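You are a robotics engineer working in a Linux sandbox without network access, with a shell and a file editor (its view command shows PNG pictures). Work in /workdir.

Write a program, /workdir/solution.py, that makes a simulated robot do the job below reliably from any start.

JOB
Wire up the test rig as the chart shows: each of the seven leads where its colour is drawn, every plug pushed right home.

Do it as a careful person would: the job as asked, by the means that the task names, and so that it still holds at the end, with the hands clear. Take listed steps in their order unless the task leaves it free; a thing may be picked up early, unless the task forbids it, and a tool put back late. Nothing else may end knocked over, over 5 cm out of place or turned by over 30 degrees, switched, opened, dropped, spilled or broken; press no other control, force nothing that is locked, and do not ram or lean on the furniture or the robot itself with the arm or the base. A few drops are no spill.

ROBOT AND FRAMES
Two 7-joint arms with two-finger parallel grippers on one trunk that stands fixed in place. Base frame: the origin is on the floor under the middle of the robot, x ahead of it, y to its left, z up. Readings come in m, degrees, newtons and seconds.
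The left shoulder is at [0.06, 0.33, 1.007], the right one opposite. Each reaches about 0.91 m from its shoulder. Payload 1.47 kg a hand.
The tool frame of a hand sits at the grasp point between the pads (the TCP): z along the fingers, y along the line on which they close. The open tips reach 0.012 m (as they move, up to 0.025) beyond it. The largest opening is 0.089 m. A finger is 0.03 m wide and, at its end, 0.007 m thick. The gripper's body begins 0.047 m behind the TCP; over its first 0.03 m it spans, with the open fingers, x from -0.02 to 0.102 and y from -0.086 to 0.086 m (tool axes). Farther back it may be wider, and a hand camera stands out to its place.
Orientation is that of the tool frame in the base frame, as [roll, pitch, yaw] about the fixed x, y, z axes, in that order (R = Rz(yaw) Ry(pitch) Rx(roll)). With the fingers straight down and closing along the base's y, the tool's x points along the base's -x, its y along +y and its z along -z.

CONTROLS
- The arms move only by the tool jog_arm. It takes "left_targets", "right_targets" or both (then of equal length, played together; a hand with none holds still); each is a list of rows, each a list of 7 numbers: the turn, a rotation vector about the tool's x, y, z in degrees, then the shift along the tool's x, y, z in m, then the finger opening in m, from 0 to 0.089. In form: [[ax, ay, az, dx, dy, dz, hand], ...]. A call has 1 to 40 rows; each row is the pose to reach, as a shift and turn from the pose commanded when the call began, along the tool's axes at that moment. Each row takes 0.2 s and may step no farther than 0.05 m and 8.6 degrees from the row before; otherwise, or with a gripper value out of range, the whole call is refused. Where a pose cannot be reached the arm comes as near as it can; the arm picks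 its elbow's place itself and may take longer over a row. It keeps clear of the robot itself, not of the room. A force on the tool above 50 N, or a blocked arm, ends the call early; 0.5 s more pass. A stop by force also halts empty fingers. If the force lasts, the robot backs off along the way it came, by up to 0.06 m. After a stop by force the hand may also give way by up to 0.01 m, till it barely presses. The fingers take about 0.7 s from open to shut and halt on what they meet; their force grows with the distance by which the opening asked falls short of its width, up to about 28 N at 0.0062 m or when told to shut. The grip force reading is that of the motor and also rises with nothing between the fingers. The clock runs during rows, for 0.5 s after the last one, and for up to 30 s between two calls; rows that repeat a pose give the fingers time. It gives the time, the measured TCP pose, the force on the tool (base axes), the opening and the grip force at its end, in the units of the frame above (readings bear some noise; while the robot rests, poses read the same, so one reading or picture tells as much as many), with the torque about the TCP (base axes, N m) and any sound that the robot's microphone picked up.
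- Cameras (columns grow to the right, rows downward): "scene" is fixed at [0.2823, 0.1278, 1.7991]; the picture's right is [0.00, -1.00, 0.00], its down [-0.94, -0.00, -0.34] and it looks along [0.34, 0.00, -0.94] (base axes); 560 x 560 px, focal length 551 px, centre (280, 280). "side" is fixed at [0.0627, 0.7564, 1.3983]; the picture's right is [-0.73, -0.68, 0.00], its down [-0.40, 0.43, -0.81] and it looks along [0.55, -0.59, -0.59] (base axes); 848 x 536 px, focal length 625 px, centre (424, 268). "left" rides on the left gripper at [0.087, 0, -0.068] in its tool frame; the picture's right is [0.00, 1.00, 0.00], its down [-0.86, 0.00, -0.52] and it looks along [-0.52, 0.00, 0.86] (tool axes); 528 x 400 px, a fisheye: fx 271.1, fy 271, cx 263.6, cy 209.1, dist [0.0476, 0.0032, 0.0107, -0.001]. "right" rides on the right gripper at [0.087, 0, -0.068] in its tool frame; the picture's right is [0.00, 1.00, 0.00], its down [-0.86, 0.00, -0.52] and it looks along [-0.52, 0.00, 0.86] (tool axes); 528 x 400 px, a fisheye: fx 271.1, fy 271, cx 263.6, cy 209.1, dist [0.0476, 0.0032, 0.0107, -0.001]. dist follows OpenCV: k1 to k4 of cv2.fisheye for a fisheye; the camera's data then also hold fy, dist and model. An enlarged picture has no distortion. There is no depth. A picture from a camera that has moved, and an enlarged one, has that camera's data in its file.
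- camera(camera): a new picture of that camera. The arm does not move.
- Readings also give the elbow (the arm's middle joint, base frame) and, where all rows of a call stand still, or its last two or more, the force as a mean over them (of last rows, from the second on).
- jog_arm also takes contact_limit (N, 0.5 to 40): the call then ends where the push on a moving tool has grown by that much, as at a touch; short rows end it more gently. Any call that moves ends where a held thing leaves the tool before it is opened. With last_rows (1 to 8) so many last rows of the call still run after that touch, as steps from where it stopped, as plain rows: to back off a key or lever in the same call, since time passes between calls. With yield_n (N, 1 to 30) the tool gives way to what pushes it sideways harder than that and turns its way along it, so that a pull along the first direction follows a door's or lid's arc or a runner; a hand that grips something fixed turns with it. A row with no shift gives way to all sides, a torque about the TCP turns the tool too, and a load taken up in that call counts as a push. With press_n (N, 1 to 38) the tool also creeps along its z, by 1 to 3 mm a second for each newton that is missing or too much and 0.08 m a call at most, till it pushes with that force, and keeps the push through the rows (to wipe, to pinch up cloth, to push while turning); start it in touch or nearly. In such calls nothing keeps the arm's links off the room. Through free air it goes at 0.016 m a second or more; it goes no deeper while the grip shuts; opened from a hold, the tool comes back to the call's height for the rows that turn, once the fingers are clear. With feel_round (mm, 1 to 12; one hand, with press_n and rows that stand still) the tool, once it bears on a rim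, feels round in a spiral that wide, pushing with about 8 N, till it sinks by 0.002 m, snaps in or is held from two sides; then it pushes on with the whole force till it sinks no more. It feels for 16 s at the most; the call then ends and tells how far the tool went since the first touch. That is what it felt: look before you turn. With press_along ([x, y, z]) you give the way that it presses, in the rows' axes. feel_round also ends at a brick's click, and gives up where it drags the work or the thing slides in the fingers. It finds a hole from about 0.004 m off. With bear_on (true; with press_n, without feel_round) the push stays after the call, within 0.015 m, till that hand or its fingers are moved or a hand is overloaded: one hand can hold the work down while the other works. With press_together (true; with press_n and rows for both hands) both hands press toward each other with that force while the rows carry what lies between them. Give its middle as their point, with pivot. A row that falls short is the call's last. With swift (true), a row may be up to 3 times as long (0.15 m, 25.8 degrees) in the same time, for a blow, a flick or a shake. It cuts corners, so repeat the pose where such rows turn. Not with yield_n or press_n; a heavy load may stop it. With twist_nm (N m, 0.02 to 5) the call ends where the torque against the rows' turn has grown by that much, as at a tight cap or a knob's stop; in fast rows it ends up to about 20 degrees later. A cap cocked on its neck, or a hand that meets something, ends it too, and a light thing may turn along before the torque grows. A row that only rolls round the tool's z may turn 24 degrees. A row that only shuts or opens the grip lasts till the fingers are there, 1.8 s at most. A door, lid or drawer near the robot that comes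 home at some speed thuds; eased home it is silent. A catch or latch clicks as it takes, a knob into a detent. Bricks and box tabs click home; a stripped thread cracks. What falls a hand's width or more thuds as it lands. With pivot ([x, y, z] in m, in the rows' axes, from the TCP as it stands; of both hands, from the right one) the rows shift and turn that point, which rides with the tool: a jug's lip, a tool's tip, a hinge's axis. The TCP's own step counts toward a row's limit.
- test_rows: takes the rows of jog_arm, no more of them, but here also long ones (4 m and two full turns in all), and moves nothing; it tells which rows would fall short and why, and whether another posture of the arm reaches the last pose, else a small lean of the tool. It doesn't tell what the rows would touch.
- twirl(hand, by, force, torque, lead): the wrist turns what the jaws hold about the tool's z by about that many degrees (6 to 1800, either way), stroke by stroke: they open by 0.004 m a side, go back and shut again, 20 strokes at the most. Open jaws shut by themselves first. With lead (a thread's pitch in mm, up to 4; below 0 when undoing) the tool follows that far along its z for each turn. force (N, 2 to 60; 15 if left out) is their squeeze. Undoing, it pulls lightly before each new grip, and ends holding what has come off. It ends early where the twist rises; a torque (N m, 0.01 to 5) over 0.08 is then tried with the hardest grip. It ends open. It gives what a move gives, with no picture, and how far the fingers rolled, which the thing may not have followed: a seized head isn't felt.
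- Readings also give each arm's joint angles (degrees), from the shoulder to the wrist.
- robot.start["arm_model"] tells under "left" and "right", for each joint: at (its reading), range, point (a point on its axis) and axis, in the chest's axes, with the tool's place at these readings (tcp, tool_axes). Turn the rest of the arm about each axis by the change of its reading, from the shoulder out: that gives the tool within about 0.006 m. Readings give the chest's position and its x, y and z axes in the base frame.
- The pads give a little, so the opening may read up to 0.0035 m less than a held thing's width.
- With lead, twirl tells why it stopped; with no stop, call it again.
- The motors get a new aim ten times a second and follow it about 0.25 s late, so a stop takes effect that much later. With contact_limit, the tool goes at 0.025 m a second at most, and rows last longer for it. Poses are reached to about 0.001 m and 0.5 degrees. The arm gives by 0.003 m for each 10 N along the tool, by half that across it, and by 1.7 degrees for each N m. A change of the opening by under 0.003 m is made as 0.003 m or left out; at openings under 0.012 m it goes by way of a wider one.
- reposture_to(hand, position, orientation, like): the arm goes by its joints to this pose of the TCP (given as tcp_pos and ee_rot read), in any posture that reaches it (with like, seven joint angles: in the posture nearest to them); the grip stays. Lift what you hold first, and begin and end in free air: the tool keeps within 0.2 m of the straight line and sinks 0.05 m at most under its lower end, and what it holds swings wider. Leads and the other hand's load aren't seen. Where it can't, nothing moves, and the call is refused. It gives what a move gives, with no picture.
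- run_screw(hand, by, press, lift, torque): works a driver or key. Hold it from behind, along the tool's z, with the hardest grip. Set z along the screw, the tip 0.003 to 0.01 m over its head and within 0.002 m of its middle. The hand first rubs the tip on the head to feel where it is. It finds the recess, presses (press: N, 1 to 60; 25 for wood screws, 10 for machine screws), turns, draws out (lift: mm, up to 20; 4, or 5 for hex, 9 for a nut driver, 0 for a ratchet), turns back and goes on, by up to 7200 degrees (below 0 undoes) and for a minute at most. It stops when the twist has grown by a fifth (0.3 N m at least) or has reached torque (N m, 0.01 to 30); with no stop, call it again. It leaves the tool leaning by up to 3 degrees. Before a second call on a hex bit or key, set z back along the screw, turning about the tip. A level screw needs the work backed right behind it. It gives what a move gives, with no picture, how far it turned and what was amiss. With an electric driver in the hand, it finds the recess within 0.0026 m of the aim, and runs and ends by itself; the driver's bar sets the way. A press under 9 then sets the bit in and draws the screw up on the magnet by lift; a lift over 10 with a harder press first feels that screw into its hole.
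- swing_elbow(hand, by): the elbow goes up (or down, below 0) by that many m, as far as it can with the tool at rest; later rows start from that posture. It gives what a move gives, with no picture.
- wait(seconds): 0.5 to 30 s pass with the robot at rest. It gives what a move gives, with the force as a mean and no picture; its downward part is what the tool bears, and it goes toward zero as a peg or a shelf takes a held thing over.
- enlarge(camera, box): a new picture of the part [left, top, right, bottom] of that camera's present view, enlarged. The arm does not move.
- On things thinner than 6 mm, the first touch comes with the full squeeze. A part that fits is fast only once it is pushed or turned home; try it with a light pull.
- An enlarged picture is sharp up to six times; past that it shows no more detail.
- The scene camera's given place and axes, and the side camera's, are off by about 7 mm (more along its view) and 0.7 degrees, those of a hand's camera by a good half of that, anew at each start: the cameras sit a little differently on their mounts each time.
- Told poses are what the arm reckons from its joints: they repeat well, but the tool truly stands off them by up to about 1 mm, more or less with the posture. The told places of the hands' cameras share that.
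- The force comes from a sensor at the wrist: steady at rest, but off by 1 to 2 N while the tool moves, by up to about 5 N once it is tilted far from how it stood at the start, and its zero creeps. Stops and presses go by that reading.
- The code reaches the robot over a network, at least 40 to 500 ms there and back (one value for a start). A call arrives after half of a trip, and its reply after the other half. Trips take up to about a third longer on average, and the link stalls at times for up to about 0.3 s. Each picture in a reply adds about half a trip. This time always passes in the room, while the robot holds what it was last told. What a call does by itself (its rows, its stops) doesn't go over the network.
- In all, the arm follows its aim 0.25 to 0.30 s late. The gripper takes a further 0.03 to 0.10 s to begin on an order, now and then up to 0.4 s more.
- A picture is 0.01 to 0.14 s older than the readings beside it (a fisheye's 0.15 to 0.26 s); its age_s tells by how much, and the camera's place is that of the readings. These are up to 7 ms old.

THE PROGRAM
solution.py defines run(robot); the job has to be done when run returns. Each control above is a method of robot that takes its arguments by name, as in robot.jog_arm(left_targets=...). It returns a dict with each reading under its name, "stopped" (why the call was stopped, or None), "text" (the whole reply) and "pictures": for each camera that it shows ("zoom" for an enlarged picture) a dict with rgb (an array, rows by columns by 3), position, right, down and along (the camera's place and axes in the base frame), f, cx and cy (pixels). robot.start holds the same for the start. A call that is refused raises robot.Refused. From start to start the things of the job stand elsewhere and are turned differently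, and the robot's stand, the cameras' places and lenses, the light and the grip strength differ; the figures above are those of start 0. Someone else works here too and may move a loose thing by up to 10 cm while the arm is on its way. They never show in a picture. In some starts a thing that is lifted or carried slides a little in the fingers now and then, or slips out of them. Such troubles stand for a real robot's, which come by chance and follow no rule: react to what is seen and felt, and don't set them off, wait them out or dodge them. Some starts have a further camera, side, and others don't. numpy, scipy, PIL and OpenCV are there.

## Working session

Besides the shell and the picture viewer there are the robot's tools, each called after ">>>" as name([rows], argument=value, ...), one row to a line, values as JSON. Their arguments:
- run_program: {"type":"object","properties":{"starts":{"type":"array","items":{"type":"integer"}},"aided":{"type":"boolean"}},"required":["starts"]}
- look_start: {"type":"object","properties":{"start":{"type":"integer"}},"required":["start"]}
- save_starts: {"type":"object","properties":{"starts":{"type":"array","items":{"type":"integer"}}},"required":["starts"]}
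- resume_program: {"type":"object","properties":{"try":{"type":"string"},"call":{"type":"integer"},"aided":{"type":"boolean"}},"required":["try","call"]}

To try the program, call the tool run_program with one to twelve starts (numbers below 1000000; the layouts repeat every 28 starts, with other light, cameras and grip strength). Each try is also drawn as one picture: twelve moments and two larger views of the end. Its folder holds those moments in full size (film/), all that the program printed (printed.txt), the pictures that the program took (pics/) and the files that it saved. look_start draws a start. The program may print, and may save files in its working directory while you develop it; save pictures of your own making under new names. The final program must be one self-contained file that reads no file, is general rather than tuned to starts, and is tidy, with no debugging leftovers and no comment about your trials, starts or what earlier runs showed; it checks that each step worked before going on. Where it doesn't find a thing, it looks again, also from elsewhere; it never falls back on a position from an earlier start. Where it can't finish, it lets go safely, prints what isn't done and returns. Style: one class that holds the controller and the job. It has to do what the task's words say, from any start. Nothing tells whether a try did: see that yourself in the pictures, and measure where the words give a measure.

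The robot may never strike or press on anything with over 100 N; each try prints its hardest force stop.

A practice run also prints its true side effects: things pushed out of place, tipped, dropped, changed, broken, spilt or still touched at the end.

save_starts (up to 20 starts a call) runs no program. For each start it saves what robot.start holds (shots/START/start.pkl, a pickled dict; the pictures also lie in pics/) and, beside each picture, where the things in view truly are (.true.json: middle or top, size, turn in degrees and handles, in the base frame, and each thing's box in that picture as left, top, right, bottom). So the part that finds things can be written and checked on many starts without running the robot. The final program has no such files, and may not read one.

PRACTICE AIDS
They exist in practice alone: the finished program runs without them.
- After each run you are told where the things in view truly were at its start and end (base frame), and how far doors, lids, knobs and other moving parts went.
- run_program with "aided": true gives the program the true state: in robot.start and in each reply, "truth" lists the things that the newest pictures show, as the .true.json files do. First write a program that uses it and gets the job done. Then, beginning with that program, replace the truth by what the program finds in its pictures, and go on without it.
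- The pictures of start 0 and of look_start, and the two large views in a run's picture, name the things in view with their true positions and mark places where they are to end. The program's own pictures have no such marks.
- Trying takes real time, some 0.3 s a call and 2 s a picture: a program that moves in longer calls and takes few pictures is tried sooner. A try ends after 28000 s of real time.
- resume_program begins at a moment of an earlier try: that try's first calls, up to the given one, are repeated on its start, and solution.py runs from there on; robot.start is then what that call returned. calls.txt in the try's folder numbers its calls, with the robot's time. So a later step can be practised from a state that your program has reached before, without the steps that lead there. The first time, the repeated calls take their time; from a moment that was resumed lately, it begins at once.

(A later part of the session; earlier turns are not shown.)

>>> run_program(starts=[14,15,16,17,18,20,21,22,25,26,27,12], aided=true)

```text
start 14: the program ran to its end; ended at 1489 s after 680 calls; force stops 1, the hardest at 50 N; side effects: none; picture: runs/041_start14/film.png
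truly, at the start (base frame, m): black lead middle [0.676, 0.304, 0.753]; black plug middle [0.547, 0.315, 0.756], turned -87.0 degrees; black plug middle [0.549, 0.281, 0.756], turned -87.0 degrees; red lead middle [0.562, 0.371, 0.753]; red plug middle [0.435, 0.396, 0.756], turned -94.0 degrees; red plug middle [0.432, 0.362, 0.756], turned -94.0 degrees; yellow lead middle [0.644, 0.438, 0.762]; yellow plug middle [0.517, 0.447, 0.756], turned -63.0 degrees; yellow plug middle [0.518, 0.411, 0.756], turned -120.0 degrees; grey lead middle [0.689, 0.474, 0.754]; grey plug middle [0.588, 0.549, 0.756], turned -122.0 degrees; grey plug middle [0.571, 0.52, 0.756], turned -116.0 degrees; white lead middle [0.652, -0.169, 0.752]; white plug middle [0.527, -0.156, 0.754], turned -88.0 degrees; white plug middle [0.528, -0.19, 0.754], turned -88.0 degrees; blue lead middle [0.535, -0.173, 0.756]
truly, at the end (base frame, m): black lead middle [0.6, 0.248, 0.849]; black plug middle [0.617, 0.193, 0.829], turned -88.0 degrees; black plug middle [0.517, 0.225, 0.795], turned 180.0 degrees; red lead middle [0.682, 0.173, 0.846]; red plug middle [0.617, 0.107, 0.803], turned -179.0 degrees; red plug middle [0.617, 0.228, 0.829], turned -91.0 degrees; yellow lead middle [0.593, 0.174, 0.857]; yellow plug middle [0.617, 0.069, 0.803], turned 90.0 degrees; yellow plug middle [0.517, 0.182, 0.795], turned 90.0 degrees; grey lead middle [0.573, 0.168, 0.84]; grey plug middle [0.492, 0.06, 0.794], turned -179.0 degrees; grey plug middle [0.617, 0.158, 0.83], turned -90.0 degrees; white lead middle [0.552, 0.038, 0.81]; white plug middle [0.493, 0.024, 0.794], turned -90.0 degrees; white plug middle [0.517, 0.137, 0.796], turned -93.0 degrees; blue lead middle [0.547, -0.08, 0.761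]
            ^^^^^^^^^^^^^^^^^^^^^^^^^^
KeyError: 'time cap'

start 15: the program ran to its end; ended at 1230 s after 798 calls; force stops 0; side effects: none; picture: runs/041_start15/film.png
truly, at the start (base frame, m): black lead middle [0.669, 0.13, 0.757]; black plug middle [0.552, 0.172, 0.756], turned -111.0 degrees; black plug middle [0.539, 0.14, 0.756], turned -111.0 degrees; red lead middle [0.606, 0.183, 0.753]; red plug middle [0.488, 0.235, 0.756], turned -106.0 degrees; red plug middle [0.478, 0.203, 0.756], turned -106.0 degrees; yellow lead middle [0.552, 0.286, 0.753]; yellow plug middle [0.425, 0.308, 0.756], turned -92.0 degrees; yellow plug middle [0.424, 0.274, 0.756], turned -92.0 degrees; grey lead middle [0.567, 0.363, 0.753]; grey plug middle [0.444, 0.395, 0.756], turned -97.0 degrees; grey plug middle [0.44, 0.361, 0.756], turned -97.0 degrees; white lead middle [0.645, -0.289, 0.752]; white plug middle [0.526, -0.249, 0.754], turned -100.0 degrees; white plug middle [0.519, -0.283, 0.754], turned -100.0 degrees; blue lead middle [0.537, -0.378, 0.752]
truly, at the end (base frame, m): black lead middle [0.606, 0.11, 0.85]; black plug middle [0.617, 0.043, 0.829], turned -89.0 degrees; black plug middle [0.517, 0.075, 0.795], turned -90.0 degrees; red lead middle [0.684, 0.017, 0.861]; red plug middle [0.617, -0.043, 0.803], turned -179.0 degrees; red plug middle [0.617, 0.078, 0.829], turned -90.0 degrees; yellow lead middle [0.5, 0.137, 0.77]; yellow plug middle [0.465, 0.188, 0.756], turned -97.0 degrees; yellow plug middle [0.616, 0.125, 0.758], turned 40.0 degrees; grey lead middle [0.545, 0.02, 0.833]; grey plug middle [0.493, -0.09, 0.794], turned -178.0 degrees; grey plug middle [0.617, 0.008, 0.83], turned -89.0 degrees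; white lead middle [0.645, -0.289, 0.752]; white plug middle [0.526, -0.249, 0.754], turned -100.0 degrees; white plug middle [0.519, -0.283, 0.754], turned -100.0 degrees; blue lead middle [0.537, -0.378, 0.752]
            ^^^^^^^^^^^^^^^^^^^^^^^^^^
KeyError: 'time cap'

start 16: the program ran to its end; ended at 1292 s after 717 calls; force stops 0; side effects: tr white lead is still touched; picture: runs/041_start16/film.png
truly, at the start (base frame, m): black lead middle [0.523, 0.136, 0.753]; black plug middle [0.397, 0.153, 0.756], turned -95.0 degrees; black plug middle [0.394, 0.12, 0.756], turned -95.0 degrees; red lead middle [0.6, 0.237, 0.753]; red plug middle [0.471, 0.245, 0.756], turned -86.0 degrees; red plug middle [0.473, 0.211, 0.756], turned -86.0 degrees; yellow lead middle [0.563, 0.325, 0.754]; yellow plug middle [0.436, 0.347, 0.756], turned -91.0 degrees; yellow plug middle [0.434, 0.311, 0.756], turned -92.0 degrees; grey lead middle [0.487, 0.329, 0.753]; grey plug middle [0.379, 0.395, 0.756], turned -113.0 degrees; grey plug middle [0.365, 0.364, 0.756], turned -116.0 degrees; white lead middle [0.594, -0.254, 0.752]; white plug middle [0.47, -0.235, 0.754], turned -91.0 degrees; white plug middle [0.469, -0.269, 0.754], turned -91.0 degrees; blue lead middle [0.567, -0.362, 0.752]
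truly, at the end (base frame, m): black lead middle [0.545, 0.096, 0.831]; black plug middle [0.567, 0.043, 0.829], turned -89.0 degrees; black plug middle [0.467, 0.075, 0.795], turned 180.0 degrees; red lead middle [0.628, 0.023, 0.845]; red plug middle [0.567, -0.043, 0.803], turned -180.0 degrees; red plug middle [0.567, 0.078, 0.829], turned -92.0 degrees; yellow lead middle [0.567, 0.025, 0.848]; yellow plug middle [0.567, -0.081, 0.803], turned 75.0 degrees; yellow plug middle [0.467, 0.032, 0.795], turned 91.0 degrees; grey lead middle [0.548, 0.0, 0.84]; grey plug middle [0.442, -0.09, 0.795], turned 179.0 degrees; grey plug middle [0.567, 0.009, 0.83], turned -90.0 degrees; white lead middle [0.537, -0.087, 0.813]; white plug middle [0.443, -0.126, 0.794], turned -90.0 degrees; white plug middle [0.479, -0.001, 0.797], turned -135.0 degrees; blue lead middle [0.567, -0.362, 0.752]
            ^^^^^^^^^^^^^^^^^^^^^^^^^^
KeyError: 'time cap'

start 17: the program ran to its end; ended at 1075 s after 649 calls; force stops 1, the hardest at 50 N; side effects: none; picture: runs/041_start17/film.png
truly, at the start (base frame, m): black lead middle [0.611, 0.323, 0.753]; black plug middle [0.495, 0.357, 0.756], turned -115.0 degrees; black plug middle [0.481, 0.326, 0.756], turned -115.0 degrees; red lead middle [0.738, 0.4, 0.753]; red plug middle [0.632, 0.421, 0.756], turned -122.0 degrees; red plug middle [0.614, 0.392, 0.756], turned -122.0 degrees; yellow lead middle [0.618, 0.499, 0.754]; yellow plug middle [0.493, 0.466, 0.756], turned -68.0 degrees; yellow plug middle [0.505, 0.434, 0.756], turned -69.0 degrees; grey lead middle [0.635, 0.531, 0.753]; grey plug middle [0.52, 0.584, 0.756], turned -104.0 degrees; grey plug middle [0.51, 0.551, 0.756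], turned -106.0 degrees; white lead middle [0.565, -0.039, 0.755]; white plug middle [0.438, -0.014, 0.754], turned -82.0 degrees; white plug middle [0.456, -0.033, 0.754], turned -86.0 degrees; blue lead middle [0.585, -0.18, 0.756]
truly, at the end (base frame, m): black lead middle [0.63, 0.304, 0.807]; black plug middle [0.567, 0.275, 0.795], turned -91.0 degrees; black plug middle [0.667, 0.243, 0.829], turned -89.0 degrees; red lead middle [0.725, 0.206, 0.866]; red plug middle [0.667, 0.157, 0.803], turned -90.0 degrees; red plug middle [0.667, 0.278, 0.829], turned -90.0 degrees; yellow lead middle [0.623, 0.181, 0.822]; yellow plug middle [0.567, 0.232, 0.795], turned 165.0 degrees; yellow plug middle [0.667, 0.119, 0.803], turned 76.0 degrees; grey lead middle [0.613, 0.216, 0.83]; grey plug middle [0.543, 0.11, 0.794], turned -89.0 degrees; grey plug middle [0.667, 0.208, 0.83], turned -89.0 degrees; white lead middle [0.612, 0.103, 0.844]; white plug middle [0.543, 0.074, 0.795], turned -89.0 degrees; white plug middle [0.566, 0.188, 0.796], turned -90.0 degrees; blue lead middle [0.659, 0.003, 0.862]
All leads are plugged in.

start 18: the program ran to its end; ended at 885 s after 536 calls; force stops 0; side effects: none; picture: runs/041_start18/film.png
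truly, at the start (base frame, m): black lead middle [0.651, 0.282, 0.753]; black plug middle [0.529, 0.315, 0.756], turned -103.0 degrees; black plug middle [0.521, 0.282, 0.756], turned -103.0 degrees; red lead middle [0.639, 0.388, 0.757]; red plug middle [0.51, 0.395, 0.756], turned -82.0 degrees; red plug middle [0.515, 0.361, 0.756], turned -82.0 degrees; yellow lead middle [0.707, 0.411, 0.753]; yellow plug middle [0.584, 0.452, 0.756], turned -100.0 degrees; yellow plug middle [0.578, 0.418, 0.756], turned -100.0 degrees; grey lead middle [0.587, 0.527, 0.753]; grey plug middle [0.464, 0.553, 0.756], turned -94.0 degrees; grey plug middle [0.461, 0.519, 0.756], turned -94.0 degrees; white lead middle [0.589, -0.093, 0.758]; white plug middle [0.483, -0.164, 0.754], turned -34.0 degrees; white plug middle [0.481, -0.106, 0.754], turned -56.0 degrees; blue lead middle [0.694, -0.237, 0.752]
truly, at the end (base frame, m): black lead middle [0.661, 0.261, 0.851]; black plug middle [0.567, 0.225, 0.795], turned -180.0 degrees; black plug middle [0.667, 0.193, 0.829], turned -89.0 degrees; red lead middle [0.73, 0.173, 0.867]; red plug middle [0.667, 0.107, 0.803], turned -180.0 degrees; red plug middle [0.667, 0.228, 0.829], turned -90.0 degrees; yellow lead middle [0.663, 0.162, 0.872]; yellow plug middle [0.667, 0.069, 0.803], turned -104.0 degrees; yellow plug middle [0.567, 0.182, 0.795], turned -90.0 degrees; grey lead middle [0.604, 0.17, 0.847]; grey plug middle [0.543, 0.06, 0.794], turned -179.0 degrees; grey plug middle [0.667, 0.158, 0.83], turned -89.0 degrees; white lead middle [0.614, 0.056, 0.834]; white plug middle [0.543, 0.024, 0.795], turned -89.0 degrees; white plug middle [0.566, 0.138, 0.796], turned -90.0 degrees; blue lead middle [0.659,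 -0.044, 0.864]
All leads are plugged in.

start 20: the program ran to its end; ended at 972 s after 514 calls; force stops 0; side effects: none; picture: runs/041_start20/film.png
truly, at the start (base frame, m): black lead middle [0.494, 0.28, 0.753]; black plug middle [0.374, 0.317, 0.756], turned -108.0 degrees; black plug middle [0.363, 0.285, 0.756], turned -108.0 degrees; red lead middle [0.496, 0.43, 0.757]; red plug middle [0.377, 0.393, 0.756], turned -71.0 degrees; red plug middle [0.388, 0.361, 0.756], turned -71.0 degrees; yellow lead middle [0.563, 0.367, 0.753]; yellow plug middle [0.462, 0.449, 0.756], turned -121.0 degrees; yellow plug middle [0.444, 0.42, 0.756], turned -121.0 degrees; grey lead middle [0.652, 0.492, 0.753]; grey plug middle [0.532, 0.531, 0.756], turned -100.0 degrees; grey plug middle [0.526, 0.498, 0.756], turned -100.0 degrees; white lead middle [0.514, -0.113, 0.752]; white plug middle [0.39, -0.092, 0.754], turned -92.0 degrees; white plug middle [0.389, -0.126, 0.754], turned -92.0 degrees; blue lead middle [0.589, -0.277, 0.752]
truly, at the end (base frame, m): black lead middle [0.564, 0.252, 0.835]; black plug middle [0.467, 0.225, 0.795], turned 180.0 degrees; black plug middle [0.567, 0.193, 0.829], turned -89.0 degrees; red lead middle [0.631, 0.179, 0.856]; red plug middle [0.567, 0.107, 0.803], turned -180.0 degrees; red plug middle [0.567, 0.228, 0.829], turned -90.0 degrees; yellow lead middle [0.569, 0.156, 0.852]; yellow plug middle [0.567, 0.069, 0.803], turned 165.0 degrees; yellow plug middle [0.467, 0.182, 0.795], turned -90.0 degrees; grey lead middle [0.508, 0.166, 0.836]; grey plug middle [0.442, 0.06, 0.794], turned -180.0 degrees; grey plug middle [0.567, 0.158, 0.83], turned -91.0 degrees; white lead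 middle [0.522, 0.065, 0.836]; white plug middle [0.442, 0.024, 0.795], turned -90.0 degrees; white plug middle [0.467, 0.138, 0.795], turned -91.0 degrees; blue lead middle [0.561, -0.045, 0.863]
All leads are plugged in.

start 21: the program ran to its end; ended at 967 s after 581 calls; force stops 0; side effects: none; picture: runs/041_start21/film.png
truly, at the start (base frame, m): black lead middle [0.602, 0.182, 0.753]; black plug middle [0.476, 0.211, 0.756], turned -95.0 degrees; black plug middle [0.473, 0.177, 0.756], turned -95.0 degrees; red lead middle [0.648, 0.28, 0.753]; red plug middle [0.519, 0.292, 0.756], turned -88.0 degrees; red plug middle [0.521, 0.258, 0.756], turned -88.0 degrees; yellow lead middle [0.591, 0.36, 0.753]; yellow plug middle [0.461, 0.362, 0.756], turned -83.0 degrees; yellow plug middle [0.465, 0.328, 0.756], turned -83.0 degrees; grey lead middle [0.664, 0.421, 0.753]; grey plug middle [0.538, 0.436, 0.756], turned -89.0 degrees; grey plug middle [0.539, 0.402, 0.756], turned -89.0 degrees; white lead middle [0.728, -0.271, 0.752]; white plug middle [0.615, -0.216, 0.754], turned -108.0 degrees; white plug middle [0.604, -0.248, 0.754], turned -108.0 degrees; blue lead middle [0.658, -0.392, 0.754]
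truly, at the end (base frame, m): black lead middle [0.65, 0.165, 0.851]; black plug middle [0.667, 0.093, 0.829], turned -90.0 degrees; black plug middle [0.567, 0.125, 0.795], turned -180.0 degrees; red lead middle [0.733, 0.069, 0.856]; red plug middle [0.667, 0.007, 0.803], turned -180.0 degrees; red plug middle [0.667, 0.128, 0.829], turned -91.0 degrees; yellow lead middle [0.665, 0.058, 0.871]; yellow plug middle [0.667, -0.031, 0.803], turned 165.0 degrees; yellow plug middle [0.567, 0.082, 0.795], turned -90.0 degrees; grey lead middle [0.606, 0.071, 0.842]; grey plug middle [0.543, -0.04, 0.794], turned 179.0 degrees; grey plug middle [0.667, 0.058, 0.83], turned -90.0 degrees; white lead middle [0.623, -0.033, 0.841]; white plug middle [0.543, -0.076, 0.794], turned -90.0 degrees; white plug middle [0.566, 0.038, 0.796], turned -89.0 degrees; blue lead middle [0.66, -0.145, 0.864]
All leads are plugged in.

start 22: the program ran to its end; ended at 1515 s after 897 calls; force stops 0; side effects: none; picture: runs/041_start22/film.png
truly, at the start (base frame, m): black lead middle [0.6, 0.187, 0.753]; black plug middle [0.473, 0.163, 0.756], turned -73.0 degrees; black plug middle [0.483, 0.131, 0.756], turned -71.0 degrees; red lead middle [0.581, 0.231, 0.753]; red plug middle [0.448, 0.235, 0.756], turned -84.0 degrees; red plug middle [0.458, 0.206, 0.756], turned -87.0 degrees; yellow lead middle [0.668, 0.233, 0.754]; yellow plug middle [0.576, 0.318, 0.756], turned -117.0 degrees; yellow plug middle [0.536, 0.272, 0.756], turned -113.0 degrees; grey lead middle [0.559, 0.418, 0.753]; grey plug middle [0.435, 0.397, 0.756], turned -73.0 degrees; grey plug middle [0.445, 0.365, 0.756], turned -73.0 degrees; white lead middle [0.536, -0.272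, 0.753]; white plug middle [0.405, -0.242, 0.754], turned -98.0 degrees; white plug middle [0.422, -0.278, 0.754], turned -105.0 degrees; blue lead middle [0.665, -0.291, 0.755]
truly, at the end (base frame, m): black lead middle [0.584, 0.071, 0.828]; black plug middle [0.517, 0.075, 0.795], turned 0.0 degrees; black plug middle [0.617, 0.043, 0.83], turned 91.0 degrees; red lead middle [0.609, 0.066, 0.827]; red plug middle [0.617, -0.043, 0.803], turned -177.0 degrees; red plug middle [0.617, 0.078, 0.829], turned -89.0 degrees; yellow lead middle [0.612, -0.032, 0.84]; yellow plug middle [0.617, -0.081, 0.803], turned -104.0 degrees; yellow plug middle [0.517, 0.032, 0.795], turned -180.0 degrees; grey lead middle [0.568, 0.011, 0.829]; grey plug middle [0.493, -0.09, 0.794], turned -180.0 degrees; grey plug middle [0.617, 0.008, 0.83], turned -90.0 degrees; white lead middle [0.562, -0.108, 0.821]; white plug middle [0.493, -0.126, 0.794], turned -90.0 degrees; white plug middle [0.517, -0.014, 0.797], turned -93.0 degrees; blue lead middle [0.646, -0.237, 0.773]
            ^^^^^^^^^^^^^^^^^^^^^^^^^^
KeyError: 'time cap'

start 25: the program ran to its end; ended at 1352 s after 724 calls; force stops 0; side effects: none; picture: runs/041_start25/film.png
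truly, at the start (base frame, m): black lead middle [0.646, 0.258, 0.753]; black plug middle [0.517, 0.257, 0.756], turned -82.0 degrees; black plug middle [0.522, 0.223, 0.756], turned -82.0 degrees; red lead middle [0.714, 0.375, 0.754]; red plug middle [0.591, 0.333, 0.756], turned -64.0 degrees; red plug middle [0.607, 0.302, 0.756], turned -64.0 degrees; yellow lead middle [0.595, 0.26, 0.759]; yellow plug middle [0.496, 0.34, 0.756], turned -122.0 degrees; yellow plug middle [0.478, 0.311, 0.756], turned -122.0 degrees; grey lead middle [0.676, 0.433, 0.753]; grey plug middle [0.563, 0.49, 0.756], turned -109.0 degrees; grey plug middle [0.553, 0.458, 0.756], turned -109.0 degrees; white lead middle [0.64, -0.188, 0.752]; white plug middle [0.524, -0.141, 0.754], turned -104.0 degrees; white plug middle [0.515, -0.174, 0.754], turned -104.0 degrees; blue lead middle [0.681, -0.293, 0.752]
truly, at the end (base frame, m): black lead middle [0.676, 0.18, 0.853]; black plug middle [0.667, 0.143, 0.829], turned -89.0 degrees; black plug middle [0.567, 0.175, 0.796], turned 0.0 degrees; red lead middle [0.735, 0.116, 0.864]; red plug middle [0.667, 0.057, 0.803], turned -180.0 degrees; red plug middle [0.667, 0.178, 0.829], turned -90.0 degrees; yellow lead middle [0.642, 0.117, 0.866]; yellow plug middle [0.667, 0.019, 0.803], turned 180.0 degrees; yellow plug middle [0.567, 0.132, 0.796], turned 165.0 degrees; grey lead middle [0.601, 0.114, 0.826]; grey plug middle [0.542, 0.01, 0.795], turned -179.0 degrees; grey plug middle [0.667, 0.108, 0.83], turned -90.0 degrees; white lead middle [0.621, 0.025, 0.838]; white plug middle [0.543, -0.026, 0.795], turned -90.0 degrees; white plug middle [0.566, 0.09, 0.797], turned -89.0 degrees; blue lead middle [0.657, -0.095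, 0.865]
All leads are plugged in.

start 26: the program ran to its end; ended at 1311 s after 755 calls; force stops 0; side effects: none; picture: runs/041_start26/film.png
truly, at the start (base frame, m): black lead middle [0.661, 0.336, 0.754]; black plug middle [0.532, 0.324, 0.756], turned -76.0 degrees; black plug middle [0.541, 0.29, 0.756], turned -80.0 degrees; red lead middle [0.58, 0.329, 0.754]; red plug middle [0.451, 0.315, 0.756], turned -76.0 degrees; red plug middle [0.459, 0.281, 0.756], turned -77.0 degrees; yellow lead middle [0.547, 0.369, 0.753]; yellow plug middle [0.421, 0.402, 0.756], turned -97.0 degrees; yellow plug middle [0.419, 0.368, 0.756], turned -94.0 degrees; grey lead middle [0.569, 0.515, 0.753]; grey plug middle [0.446, 0.546, 0.756], turned -96.0 degrees; grey plug middle [0.442, 0.512, 0.756], turned -96.0 degrees; white lead middle [0.601, -0.158, 0.752]; white plug middle [0.489, -0.102, 0.754], turned -107.0 degrees; white plug middle [0.479, -0.134, 0.754], turned -109.0 degrees; blue lead middle [0.633, -0.168, 0.755]
truly, at the end (base frame, m): black lead middle [0.629, 0.221, 0.864]; black plug middle [0.617, 0.193, 0.829], turned 0.0 degrees; black plug middle [0.517, 0.225, 0.795], turned -105.0 degrees; red lead middle [0.648, 0.211, 0.86]; red plug middle [0.617, 0.107, 0.803], turned 180.0 degrees; red plug middle [0.617, 0.228, 0.829], turned -91.0 degrees; yellow lead middle [0.606, 0.17, 0.876]; yellow plug middle [0.617, 0.069, 0.803], turned 166.0 degrees; yellow plug middle [0.517, 0.182, 0.795], turned -91.0 degrees; grey lead middle [0.57, 0.159, 0.841]; grey plug middle [0.492, 0.06, 0.795], turned 179.0 degrees; grey plug middle [0.617, 0.158, 0.83], turned -90.0 degrees; white lead middle [0.574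, 0.071, 0.836]; white plug middle [0.493, 0.024, 0.794], turned -91.0 degrees; white plug middle [0.517, 0.138, 0.796], turned -90.0 degrees; blue lead middle [0.61, -0.045, 0.861]
All leads are plugged in.

start 27: the program ran to its end; ended at 1223 s after 803 calls; force stops 0; side effects: tr yellow lead a is still touched; tr black lead is still touched; tr grey lead is still touched; picture: runs/041_start27/film.png
truly, at the start (base frame, m): black lead middle [0.715, 0.258, 0.794]; black plug middle [0.612, 0.305, 0.756], turned -102.0 degrees; black plug middle [0.605, 0.272, 0.756], turned -102.0 degrees; red lead middle [0.667, 0.335, 0.753]; red plug middle [0.546, 0.381, 0.756], turned -104.0 degrees; red plug middle [0.538, 0.348, 0.756], turned -104.0 degrees; yellow lead middle [0.657, 0.476, 0.753]; yellow plug middle [0.529, 0.457, 0.756], turned -73.0 degrees; yellow plug middle [0.539, 0.425, 0.756], turned -74.0 degrees; grey lead middle [0.715, 0.49, 0.755]; grey plug middle [0.61, 0.555, 0.756], turned -107.0 degrees; grey plug middle [0.584, 0.51, 0.756], turned -107.0 degrees; white lead middle [0.78, -0.147, 0.752]; white plug middle [0.661, -0.107, 0.754], turned -101.0 degrees; white plug middle [0.654, -0.141, 0.754], turned -101.0 degrees; blue lead middle [0.703, -0.23, 0.753]
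truly, at the end (base frame, m): black lead middle [0.704, 0.156, 0.861]; black plug middle [0.717, 0.193, 0.829], turned -89.0 degrees; black plug middle [0.617, 0.225, 0.795], turned -90.0 degrees; red lead middle [0.704, 0.169, 0.822]; red plug middle [0.717, 0.228, 0.829], turned -164.0 degrees; red plug middle [0.717, 0.107, 0.803], turned -180.0 degrees; yellow lead middle [0.677, 0.174, 0.847]; yellow plug middle [0.717, 0.069, 0.809], turned -104.0 degrees; yellow plug middle [0.617, 0.182, 0.795], turned -90.0 degrees; grey lead middle [0.702, 0.087, 0.83]; grey plug middle [0.593, 0.06, 0.794], turned -179.0 degrees; grey plug middle [0.717, 0.158, 0.83], turned -90.0 degrees; white lead middle [0.78, -0.147, 0.752]; white plug middle [0.661, -0.107, 0.754], turned -101.0 degrees; white plug middle [0.654, -0.141, 0.754], turned -101.0 degrees; blue lead middle [0.703, -0.23, 0.753]
            ^^^^^^^^^^^^^^^^^^^^^^^^^^
KeyError: 'time cap'

start 12: the program ran to its end; ended at 1306 s after 866 calls; force stops 0; side effects: none; picture: runs/041_start12/film.png
truly, at the start (base frame, m): black lead middle [0.761, 0.266, 0.753]; black plug middle [0.634, 0.245, 0.756], turned -73.0 degrees; black plug middle [0.644, 0.213, 0.756], turned -74.0 degrees; red lead middle [0.675, 0.302, 0.753]; red plug middle [0.545, 0.312, 0.756], turned -86.0 degrees; red plug middle [0.548, 0.279, 0.756], turned -86.0 degrees; yellow lead middle [0.689, 0.359, 0.753]; yellow plug middle [0.562, 0.38, 0.756], turned -93.0 degrees; yellow plug middle [0.56, 0.346, 0.756], turned -93.0 degrees; grey lead middle [0.663, 0.46, 0.753]; grey plug middle [0.538, 0.478, 0.756], turned -90.0 degrees; grey plug middle [0.538, 0.444, 0.756], turned -90.0 degrees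; white lead middle [0.634, -0.188, 0.752]; white plug middle [0.518, -0.14, 0.754], turned -105.0 degrees; white plug middle [0.509, -0.173, 0.754], turned -105.0 degrees; blue lead middle [0.774, -0.276, 0.752]
truly, at the end (base frame, m): black lead middle [0.703, 0.21, 0.845]; black plug middle [0.717, 0.143, 0.829], turned -89.0 degrees; black plug middle [0.617, 0.175, 0.795], turned -180.0 degrees; red lead middle [0.783, 0.118, 0.859]; red plug middle [0.717, 0.057, 0.803], turned -180.0 degrees; red plug middle [0.717, 0.178, 0.829], turned -91.0 degrees; yellow lead middle [0.7, 0.123, 0.875]; yellow plug middle [0.717, 0.019, 0.803], turned -14.0 degrees; yellow plug middle [0.617, 0.132, 0.795], turned -2.0 degrees; grey lead middle [0.644, 0.121, 0.831]; grey plug middle [0.593, 0.01, 0.794], turned -177.0 degrees; grey plug middle [0.717, 0.108, 0.83], turned -88.0 degrees; white lead middle [0.634, -0.188, 0.752]; white plug middle [0.518, -0.14, 0.754], turned -105.0 degrees; white plug middle [0.509, -0.173, 0.754], turned -105.0 degrees; blue lead middle [0.774, -0.276, 0.752]
            ^^^^^^^^^^^^^^^^^^^^^^^^^^
KeyError: 'time cap'
```

```bash
cd /workdir && cp dev/main.py dev/main_v7.py && wc -l dev/main.py dev/dbg.py && ls runs | tail -15
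```

```text
 1275 dev/main.py
  119 dev/dbg.py
 1394 total
039_start20
039_start25
040_start15
041_start12
041_start14
041_start15
041_start16
041_start17
041_start18
041_start20
041_start21
041_start22
041_start25
041_start26
041_start27
```

```bash
cd /workdir && sed -n 1,420p dev/main.py
```

```text
"""Wires up the test rig: each plug is found, gripped at a slant and pushed home in its socket.

Everything is planned in the rig's frame: its origin lies on the table under the jig's + socket,
x points away from the robot, y to its left and z up. A pose of a hand is [x, y, z, yaw, lean,
roll] in m and degrees. Its point is the toe, the corner of the fingertips on the camera's side.
At yaw 0 the camera is on the side away from the robot, and a positive lean tips the fingers away
from the robot. A lying plug has the yaw of the hand that grips it with the camera over its cable.
"""
from collections import Counter
from functools import lru_cache
from itertools import product

import cv2
import numpy as np
from scipy import ndimage
from scipy.optimize import least_squares
from scipy.spatial.transform import Rotation

# The chart: each lead's colour and its sockets.
LEADS = {
    "red": ("supply +", "meter A"),
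    "black": ("supply -", "jig -"),
    "yellow": ("jig +", "meter COM"),
    "grey": ("supply 12V", "hub 12V"),
    "white": ("jig DATA", "hub 1"),
    "green": ("purple phone", "hub 2"),
    "blue": ("pink phone", "hub 3"),
}
COLOURS = {socket: colour for colour, sockets in LEADS.items() for socket in sockets}
# What each hand fills: lead by lead, and the far sockets first, as cables arch away from the robot.
ORDER = {
    "left": ("supply +", "meter A", "supply -", "jig -", "supply 12V", "hub 12V", "jig +", "meter COM"),
    "right": ("hub 1", "jig DATA", "hub 2", "purple phone", "hub 3", "pink phone"),
}
# Low ways by which a lead's first end comes to its socket, so that the cable trails clear of it.
LEAD_INS = {
    "supply +": [(0.09, 0.14)],
    "supply -": [(0.09, 0.14), (0.065, 0.09), (0.065, 0.02)],
    "hub 1": [(0.01, -0.29)],
    "hub 2": [(0.01, -0.29)],
    "hub 3": [(0.01, -0.29)],
}
# Faces that carry sockets: x from, x to, y from, y to, height, colour.
FACES = {
    "jig": (-0.072, 0.030, -0.069, 0.065, 0.037, (95, 98, 108)),
    "hub": (-0.050, 0.010, -0.249, -0.102, 0.0355, (165, 168, 176)),
    "supply": (0.083, 0.212, -0.045, 0.065, 0.0708, (190, 187, 175)),
    "meter": (0.083, 0.212, -0.136, -0.054, 0.0448, (195, 105, 35)),
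    "pink": (0.107, 0.116, -0.221, -0.156, 0.1495, (200, 130, 150)),
    "purple": (0.180, 0.189, -0.241, -0.176, 0.1497, (100, 65, 150)),
}
# Sockets: face, x, y, kind of plug.
SOCKETS = {
    "jig -": ("jig", 0.0, 0.0432, "banana"),
    "jig +": ("jig", 0.0, 0.0, "banana"),
    "jig DATA": ("jig", 0.0, -0.0442, "C"),
    "hub 12V": ("hub", -0.0238, -0.1224, "barrel"),
    "hub 1": ("hub", -0.0238, -0.1586, "A"),
    "hub 2": ("hub", -0.0238, -0.1936, "A"),
    "hub 3": ("hub", -0.0238, -0.2288, "A"),
    "supply +": ("supply", 0.1005, 0.0463, "banana"),
    "supply -": ("supply", 0.1005, 0.0111, "banana"),
    "supply 12V": ("supply", 0.1005, -0.0240, "barrel"),
    "meter A": ("meter", 0.1005, -0.0752, "banana"),
    "meter COM": ("meter", 0.1005, -0.1134, "banana"),
    "pink phone": ("pink", 0.1116, -0.1885, "C"),
    "purple phone": ("purple", 0.1848, -0.2085, "C"),
}
RED_RINGS = ("jig +", "supply +", "meter A")
# The table, and the rest of the rig (board, circuit, knobs, phone stands), as x, x, y, y, height.
TABLE = (-0.149, 0.5, -0.9, 0.408, 0.0)
FITTINGS = [
    (-0.083, 0.218, -0.258, 0.071, 0.010),
    (-0.064, -0.030, -0.058, 0.056, 0.042),
    (0.135, 0.167, -0.030, 0.052, 0.090),
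    (0.135, 0.165, -0.110, -0.080, 0.060),
    (0.097, 0.126, -0.228, -0.149, 0.052),
    (0.170, 0.199, -0.248, -0.169, 0.052),
]
# The room that belongs to the neighbouring work places.
NEIGHBOURS = [
    (-0.11, 0.5, -0.9, -0.607, 0.05),
    (0.13, 0.5, -0.9, -0.607, 0.28),
    (-0.02, 0.5, 0.42, 0.7, 0.04),
]
# Plugs as they lie: width, height and length of the body, and length of the metal tip.
PLUGS = {
    "banana": (0.012, 0.012, 0.032, 0.016),
    "barrel": (0.012, 0.012, 0.028, 0.010),
    "A": (0.017, 0.009, 0.027, 0.008),
    "C": (0.013, 0.008, 0.024, 0.006),
    "A on edge": (0.009, 0.017, 0.027, 0.008),
    "C on edge": (0.008, 0.013, 0.024, 0.006),
}
# The width and height of their metal tips.
TIPS = {"banana": (0.004, 0.004), "barrel": (0.0055, 0.0055), "A": (0.012, 0.0045), "C": (0.0083, 0.0026)}
# Colours against the table's, as logarithms of red over green and of blue over green.
TINTS = {"red": (1.12, 0.0), "yellow": (0.12, -1.21), "green": (-0.84, -0.49), "blue": (-0.57, 0.75)}
SIDE = {"left": 1, "right": -1}
OTHER = {"left": "right", "right": "left"}
TABLE_HEIGHT = 0.75
MIDDLE = -0.095  # of the rig, in y
CELL = 0.002
OPEN = 0.089
SLANTS = (30, 22, 15)  # of the fingers from upright, when they grip a lying plug to push it in
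TOE = np.array([0.015, 0.0, 0.025])  # in the tool frame
CAMERA = np.array([0.087, 0.0, -0.068])
CAMERA_AXES = np.array([[0.0, 1.0, 0.0], [-0.856, 0.0, -0.517], [-0.517, 0.0, 0.856]])
UP = np.array([0.0, 0.0, 1.0])
# Joint angles far from the joints' ends: with the fingers down, and with them tipped forward.
RESTING = [-60, 30, 60, 120, -50, 60, -50]
LEANING = [25, -10, 0, 155, 25, -25, -10]


def heading(yaw):
    """Where the tip of a lying plug points, and the direction across it."""
    cos, sin = np.cos(np.radians(yaw)), np.sin(np.radians(yaw))
    return np.array([-cos, -sin, 0.0]), np.array([-sin, cos, 0.0])


def attitude(pose):
    turn = Rotation.from_euler("ZXY", [pose[3], pose[5], -pose[4]], degrees=True)
    return turn.as_matrix() * [1, -1, -1]


def raised(pose, by):
    return pose + np.array([0, 0, by, 0, 0, 0])


def wrapped(angle):
    return (angle + 180) % 360 - 180


def mesh(x0, x1, y0, y1, step):
    xs = x0 + step * np.arange(round((x1 - x0) / step) + 1)
    ys = y0 + step * np.arange(round((y1 - y0) / step) + 1)
    return np.meshgrid(xs, ys, indexing="ij")


def points(x, y, z):
    return np.stack(np.broadcast_arrays(x, y, z), -1)


def project(picture, where):
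    """Pixels at which a picture shows points."""
    seen = (np.asarray(where) - picture["position"]) @ picture["axes"].T
    if picture.get("model") == "fisheye":
        radius = np.maximum(np.hypot(seen[..., 0], seen[..., 1]), 1e-9)
        angle = np.arctan2(radius, seen[..., 2])
        scale = angle * np.polyval([*picture["dist"][::-1], 1], angle ** 2) / radius
    else:
        scale = 1 / np.maximum(seen[..., 2], 1e-6)
    focal = picture["f"], picture.get("fy", picture["f"])
    return seen[..., :2] * scale[..., None] * focal + (picture["cx"], picture["cy"])


def sample(picture, where):
    """A picture's colours at a grid of points; black where it does not show them."""
    pixels = np.clip(project(picture, where), -9, 9999).astype(np.float32)
    return cv2.remap(picture["rgb"], pixels, None, cv2.INTER_LINEAR).astype(np.float32)


def shades(rgb):
    """Brightness, red over green and blue over green, as logarithms."""
    logs = np.log(rgb + 6)
    return points(logs.mean(-1), logs[..., 0] - logs[..., 1], logs[..., 2] - logs[..., 1])


def ramp(value, low, high):
    return np.clip((value - low) / (high - low), 0, 1)


class Wiring:
    """The controller of both arms, and the job."""

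    def __init__(self, robot):
        self.robot = robot
        self.state = dict(robot.start)
        self.lens = {hand: robot.start["pictures"][hand] for hand in SIDE}
        self.joints = {hand: np.array(robot.start["arm_model"][hand]["point"]) for hand in SIDE}
        self.origin, self.axes = np.array([0.55, 0.13, TABLE_HEIGHT]), np.eye(3)
        self.mount = {hand: np.zeros(6) for hand in SIDE}
        self.gap = {hand: OPEN for hand in SIDE}
        self.sockets = {name: np.array([x, y, FACES[face][4]])
                        for name, (face, x, y, _) in SOCKETS.items()}
        self.filled = {}  # socket: the pose in which a hand grips the plug that stands in it
        self.misses = {hand: [np.zeros(2)] for hand in SIDE}  # how far beside its aim each hole was
        self.snapped = self.popped = False  # whether a plug was heard to go home, or to come out
        self.table = {}  # the table's shade as each hand's camera sees it
        self.yaw = {hand: -180.0 * side for hand, side in SIDE.items()}
        self.map_room()

    # ---------------------------------------------------------------- the room

    def map_room(self):
        """Height maps of what a plug can lie on, and of what a hand has to stay above."""
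        x, y = self.cells = mesh(-0.4, 0.5, -0.9, 0.7, CELL)

        def heights(boxes):
            return np.max([np.where((x >= x0) & (x <= x1) & (y >= y0) & (y <= y1), top, -0.5)
                           for x0, x1, y0, y1, top, *_ in boxes], axis=0)

        self.ground = heights([TABLE, *FITTINGS, *FACES.values()])
        chart = np.where((y > -0.2) & (x > 0.195), np.minimum((x - 0.195) * 1.8, 0.27), -0.5)
        solid = np.max([self.ground, heights(NEIGHBOURS), chart], axis=0)
        self.solid = ndimage.maximum_filter(solid, 3)

    def height(self, table, x, y):
        rows = np.clip(np.rint((x + 0.4) / CELL).astype(int), 0, table.shape[0] - 1)
        columns = np.clip(np.rint((y + 0.9) / CELL).astype(int), 0, table.shape[1] - 1)
        return table[rows, columns]

    def obstacles(self, cables=False):
        """The height map with the plugs that stand in the rig, and the arches of their cables."""
        x, y = self.cells
        table = self.solid
        for name in self.filled:
            place = self.sockets[name]
            distance = np.hypot(x - place[0], y - place[1])
            above = np.minimum(0.08, 0.11 - distance) if cables else np.where(distance < 0.011, 0.045, -1)
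            table = np.maximum(table, place[2] + above)
        return table

    @staticmethod
    def hand_boxes(gap):
        """The hand as boxes along the tool's axes, from its toe; the fingers come first."""
        half = gap / 2
        boxes = np.reshape([(-0.015, 0.015, half, half + 0.007, -0.045, 0.025),
                            (-0.010, 0.010, half + 0.007, half + 0.014, -0.045, 0.017),
                            (-0.010, 0.010, 0.03, 0.053 + 0.75 * half, -0.065, -0.028),
                            (-0.030, 0.030, 0.0, 0.054, -0.100, -0.047),
                            (-0.038, 0.038, 0.0, 0.054, -0.160, -0.100),
                            (-0.058, -0.030, 0.0, 0.020, -0.122, -0.080),
                            (0.074, 0.102, 0.0, 0.014, -0.095, -0.061),
                            (-0.050, 0.050, 0.0, 0.050, -0.290, -0.170)], (-1, 3, 2))
        return [box * [[1], [side], [1]] - TOE[:, None] for box in boxes for side in (1, -1)]

    @classmethod
    @lru_cache
    def outline(cls, gap, boxes=None, spacing=0.014):
        """Points on the hand, or on its first boxes."""
        cloud = []
        for box in cls.hand_boxes(gap)[:boxes]:
            axes = [np.linspace(a, b, 2 + int(abs(b - a) / spacing)) for a, b in box]
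            cloud += [p for p in product(*axes) if any(v in (a[0], a[-1]) for v, a in zip(p, axes))]
        return np.array(cloud)

    def clearance(self, pose, outline, table):
        """How far the hand stays above a height map."""
        x, y, z = (outline @ attitude(pose).T + pose[:3]).T
        return (z - self.height(table, x, y)).min()

    # ---------------------------------------------------------------- moving

    def call(self, name, **arguments):
        reply = getattr(self.robot, name)(**arguments)
        self.state.update(reply)
        self.snapped |= "snap" in reply["text"]
        self.popped |= "pop" in reply["text"]
        return reply

    def tool(self, pose):
        """The TCP and the tool's axes in the base frame."""
        axes = self.axes @ attitude(pose)
        return self.origin + self.axes @ pose[:3] - axes @ TOE, axes

    def pose(self, hand):
        """The pose that a hand reports."""
        axes = Rotation.from_euler("xyz", self.state[hand + "_ee_rot"], degrees=True).as_matrix()
        toe = (np.array(self.state[hand + "_tcp_pos"]) + axes @ TOE - self.origin) @ self.axes
        turn = Rotation.from_matrix(self.axes.T @ axes * [1, -1, -1])
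        yaw, roll, pitch = turn.as_euler("ZXY", degrees=True)
        return np.array([*toe, self.yaw[hand] + wrapped(yaw - self.yaw[hand]), -pitch, roll])

    def steps(self, hand, way, step, turn):
        poses = [self.pose(hand)]
        for pose in way:
            change = pose - poses[-1]
            count = max(np.linalg.norm(change[:3]) / step, np.linalg.norm(change[3:]) / turn)
            poses += list(np.linspace(poses[-1], pose, int(np.ceil(count - 1e-6)) + 1)[1:])
        return poses[1:] or poses

    def rows(self, hand, poses, gaps=None):
        place, axes = self.tool(self.pose(hand))
        rows, last = [], np.zeros(3)
        for pose, gap in zip(poses, gaps or [self.gap[hand]] * len(poses)):
            there, turned = self.tool(pose)
            turn = Rotation.from_matrix(axes.T @ turned).as_rotvec(degrees=True)
            if np.linalg.norm(turn - last) > 180:
                turn = turn - 360 * turn / np.linalg.norm(turn)
            rows.append([float(v) for v in (*turn, *(there - place) @ axes, gap)])
            last = turn
        return {hand + "_targets": rows}

    def move(self, hand, *way, gap=None, step=0.04, **options):
        """Moves through poses; returns why it stopped short, or None."""
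        if gap is not None:
            self.gap[hand] = gap
        poses = self.steps(hand, way, step, 7.0)
        while poses:
            part, poses = poses[:39], poses[39:]
            rows = self.rows(hand, part + part[-1:])
            self.yaw[hand] = (self.pose(hand)[3] + part[-1][3]) / 2
            stopped = self.call("jog_arm", **rows, **options)["stopped"]
            self.yaw[hand] = self.pose(hand)[3]
            if stopped or poses and np.linalg.norm((self.pose(hand) - part[-1])[:3]) > 0.005:
                return stopped or "out of reach"
        return None

    def go(self, hand, *way, **options):
        """A move through free air, which has to arrive."""
        for part in (way, way[-1:]):
            stopped = self.move(hand, *part, **options)
            miss = self.pose(hand) - way[-1]
            if stopped:
                break
            if np.linalg.norm(miss[:3]) < 0.003 and np.linalg.norm(miss[3:]) < 2.5:
                return
        raise RuntimeError(f"the {hand} hand did not arrive ({stopped or 'out of reach'})")

    def fingers(self, hand, gap):
        """Opens or shuts the fingers where they are; returns the opening reached."""
        self.gap[hand] = gap = min(gap, OPEN)
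        self.call("jog_arm", **{hand + "_targets": [[0, 0, 0, 0, 0, 0, gap]] * 2})
        return self.state[hand + "_finger_gap"]

    def in_reach(self, hand, pose, spare=0.025):
        """A quick guess whether the arm is long enough and its wrist turns far enough."""
        shoulder, _, _, elbow, wrist, _, flange = self.joints[hand]
        upper, fore = np.linalg.norm(elbow - shoulder), np.linalg.norm(wrist - elbow)
        offset = np.linalg.norm((flange - wrist)[:2])
        place, axes = self.tool(pose)
        way = place - 0.247 * axes[:, 2] - shoulder - self.state["chest position"]
        along = way @ axes[:, 2]
        span = np.hypot(along, np.linalg.norm(way - along * axes[:, 2]) - offset)
        if not 0.12 < span < upper + fore - spare:
            return False
        swing = np.degrees(np.arccos((fore ** 2 + span ** 2 - upper ** 2) / (2 * fore * span)))
        turn = SIDE[hand] * (pose[3] - np.degrees(np.arctan2(way[1], way[0])))
        return -185 - 0.7 * swing < turn < 110

    def can_follow(self, hand, way):
        """Asks the robot whether the arm can follow these poses from where it is."""
        poses = self.steps(hand, way, 0.25, 40.0)[:40]
        try:
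            reply = self.robot.test_rows(**self.rows(hand, poses))
        except self.robot.Refused:
            return False
        return "fall short" not in reply["text"]

    def route(self, hand, start, end, gap):
        """Poses that lead from one pose to another, within reach and high over what lies between."""
        table, outline = self.obstacles(cables=True), self.outline(gap)
        for lean in (-90, 0, 20, 40):
            tops = [np.array([*pose[:2], 0, pose[3], max(pose[4], lean), pose[5]]) for pose in (start, end)]
            needed = 0.045 - min(self.clearance(pose, outline, table) for pose in np.linspace(*tops, 15))
            tops[0][2], tops[1][2] = max(needed, start[2]), max(needed, end[2])
            if all(self.in_reach(hand, pose, 0.015) for pose in np.linspace(*tops, 5)):
                break
        up, down = (raised(pose, min(top[2] - pose[2], 0.05)) for pose, top in zip((start, end), tops))
        return [up, *tops, down, end]

    def travel(self, hand, end, gap=OPEN):
        way = self.route(hand, self.pose(hand), end, max(gap, self.gap[hand]))
        if self.pose(hand)[2] < 0.05 and gap != self.gap[hand]:
            self.go(hand, way.pop(0))
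        self.go(hand, *way, gap=gap)

    def station(self, ahead, aside, height, yaw, lean):
        """A pose that far ahead of the robot and that far to the left of the rig's middle."""
        return np.array([ahead - self.origin[0], MIDDLE + aside, height, yaw, lean, 0])

    def reposture(self, hand, pose, like):
        """Goes to a pose by the joints, in the posture nearest to these angles; False if it cannot."""
        place, axes = self.tool(pose)
        try:
            self.call("reposture_to", hand=hand, position=place.tolist(), like=like,
                      orientation=Rotation.from_matrix(axes).as_euler("xyz", degrees=True).tolist())
        except self.robot.Refused:
            return False
        self.yaw[hand] = pose[3]
        return True

    def rest(self, hand):
        """Takes the arm up and aside, into a posture with the elbow out."""
        side = SIDE[hand]
        pose = self.station(0.33, 0.47 * side - self.origin[1] - MIDDLE, 0.3, -90 * side, 0)
        for height in (0.29, 0.34, 0.39):
            here = self.pose(hand)
            if here[2] < height - 0.01:
                ways = [self.route(hand, here, raised(pose, height - 0.29), OPEN)]
                ways += [[here + [ahead, 0, height - here[2], 0, lean, 0]]
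                         for lean, ahead in product((0, 25, -25), (0, -0.05, 0.05))]
                self.move(hand, *next((way for way in ways if self.can_follow(hand, way)), ways[0]))
            if self.reposture(hand, pose, RESTING):
                return
        raise RuntimeError(f"the {hand} arm found no way aside")

    def touch_down(self, hand, pose, lowest=-0.003):
        """Lowers the hand over a pose till it meets something; returns how far above it that is."""
        fast = np.arange(self.pose(hand)[2] - pose[2], 0.007, -0.004)[1:]
        heights = [*fast, *np.arange(0.007, lowest, -0.0015), lowest]
        self.move(hand, *[raised(pose, height) for height in heights], contact_limit=3)
        return self.pose(hand)[2] - pose[2]

    # ---------------------------------------------------------------- looking

    def photograph(self, hand, about=None, radius=None):
        """A picture from a hand's camera, enlarged round a point if one is given."""
        if about is None:
            picture = self.call("camera", camera=hand)["pictures"][hand]
        else:
            pose = self.pose(hand)
            lens = dict(self.lens[hand], position=pose[:3] + attitude(pose) @ (CAMERA - TOE),
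                        axes=CAMERA_AXES @ attitude(pose).T)
            size = np.array(lens["rgb"].shape[1::-1])
            half = min(lens["f"] * np.arctan(radius / np.linalg.norm(about - lens["position"])),
                       size[1] / 2)
            middle = np.clip(project(lens, about), half, size - half)
            box = [int(v) for v in (*middle - half, *middle + half)]
```

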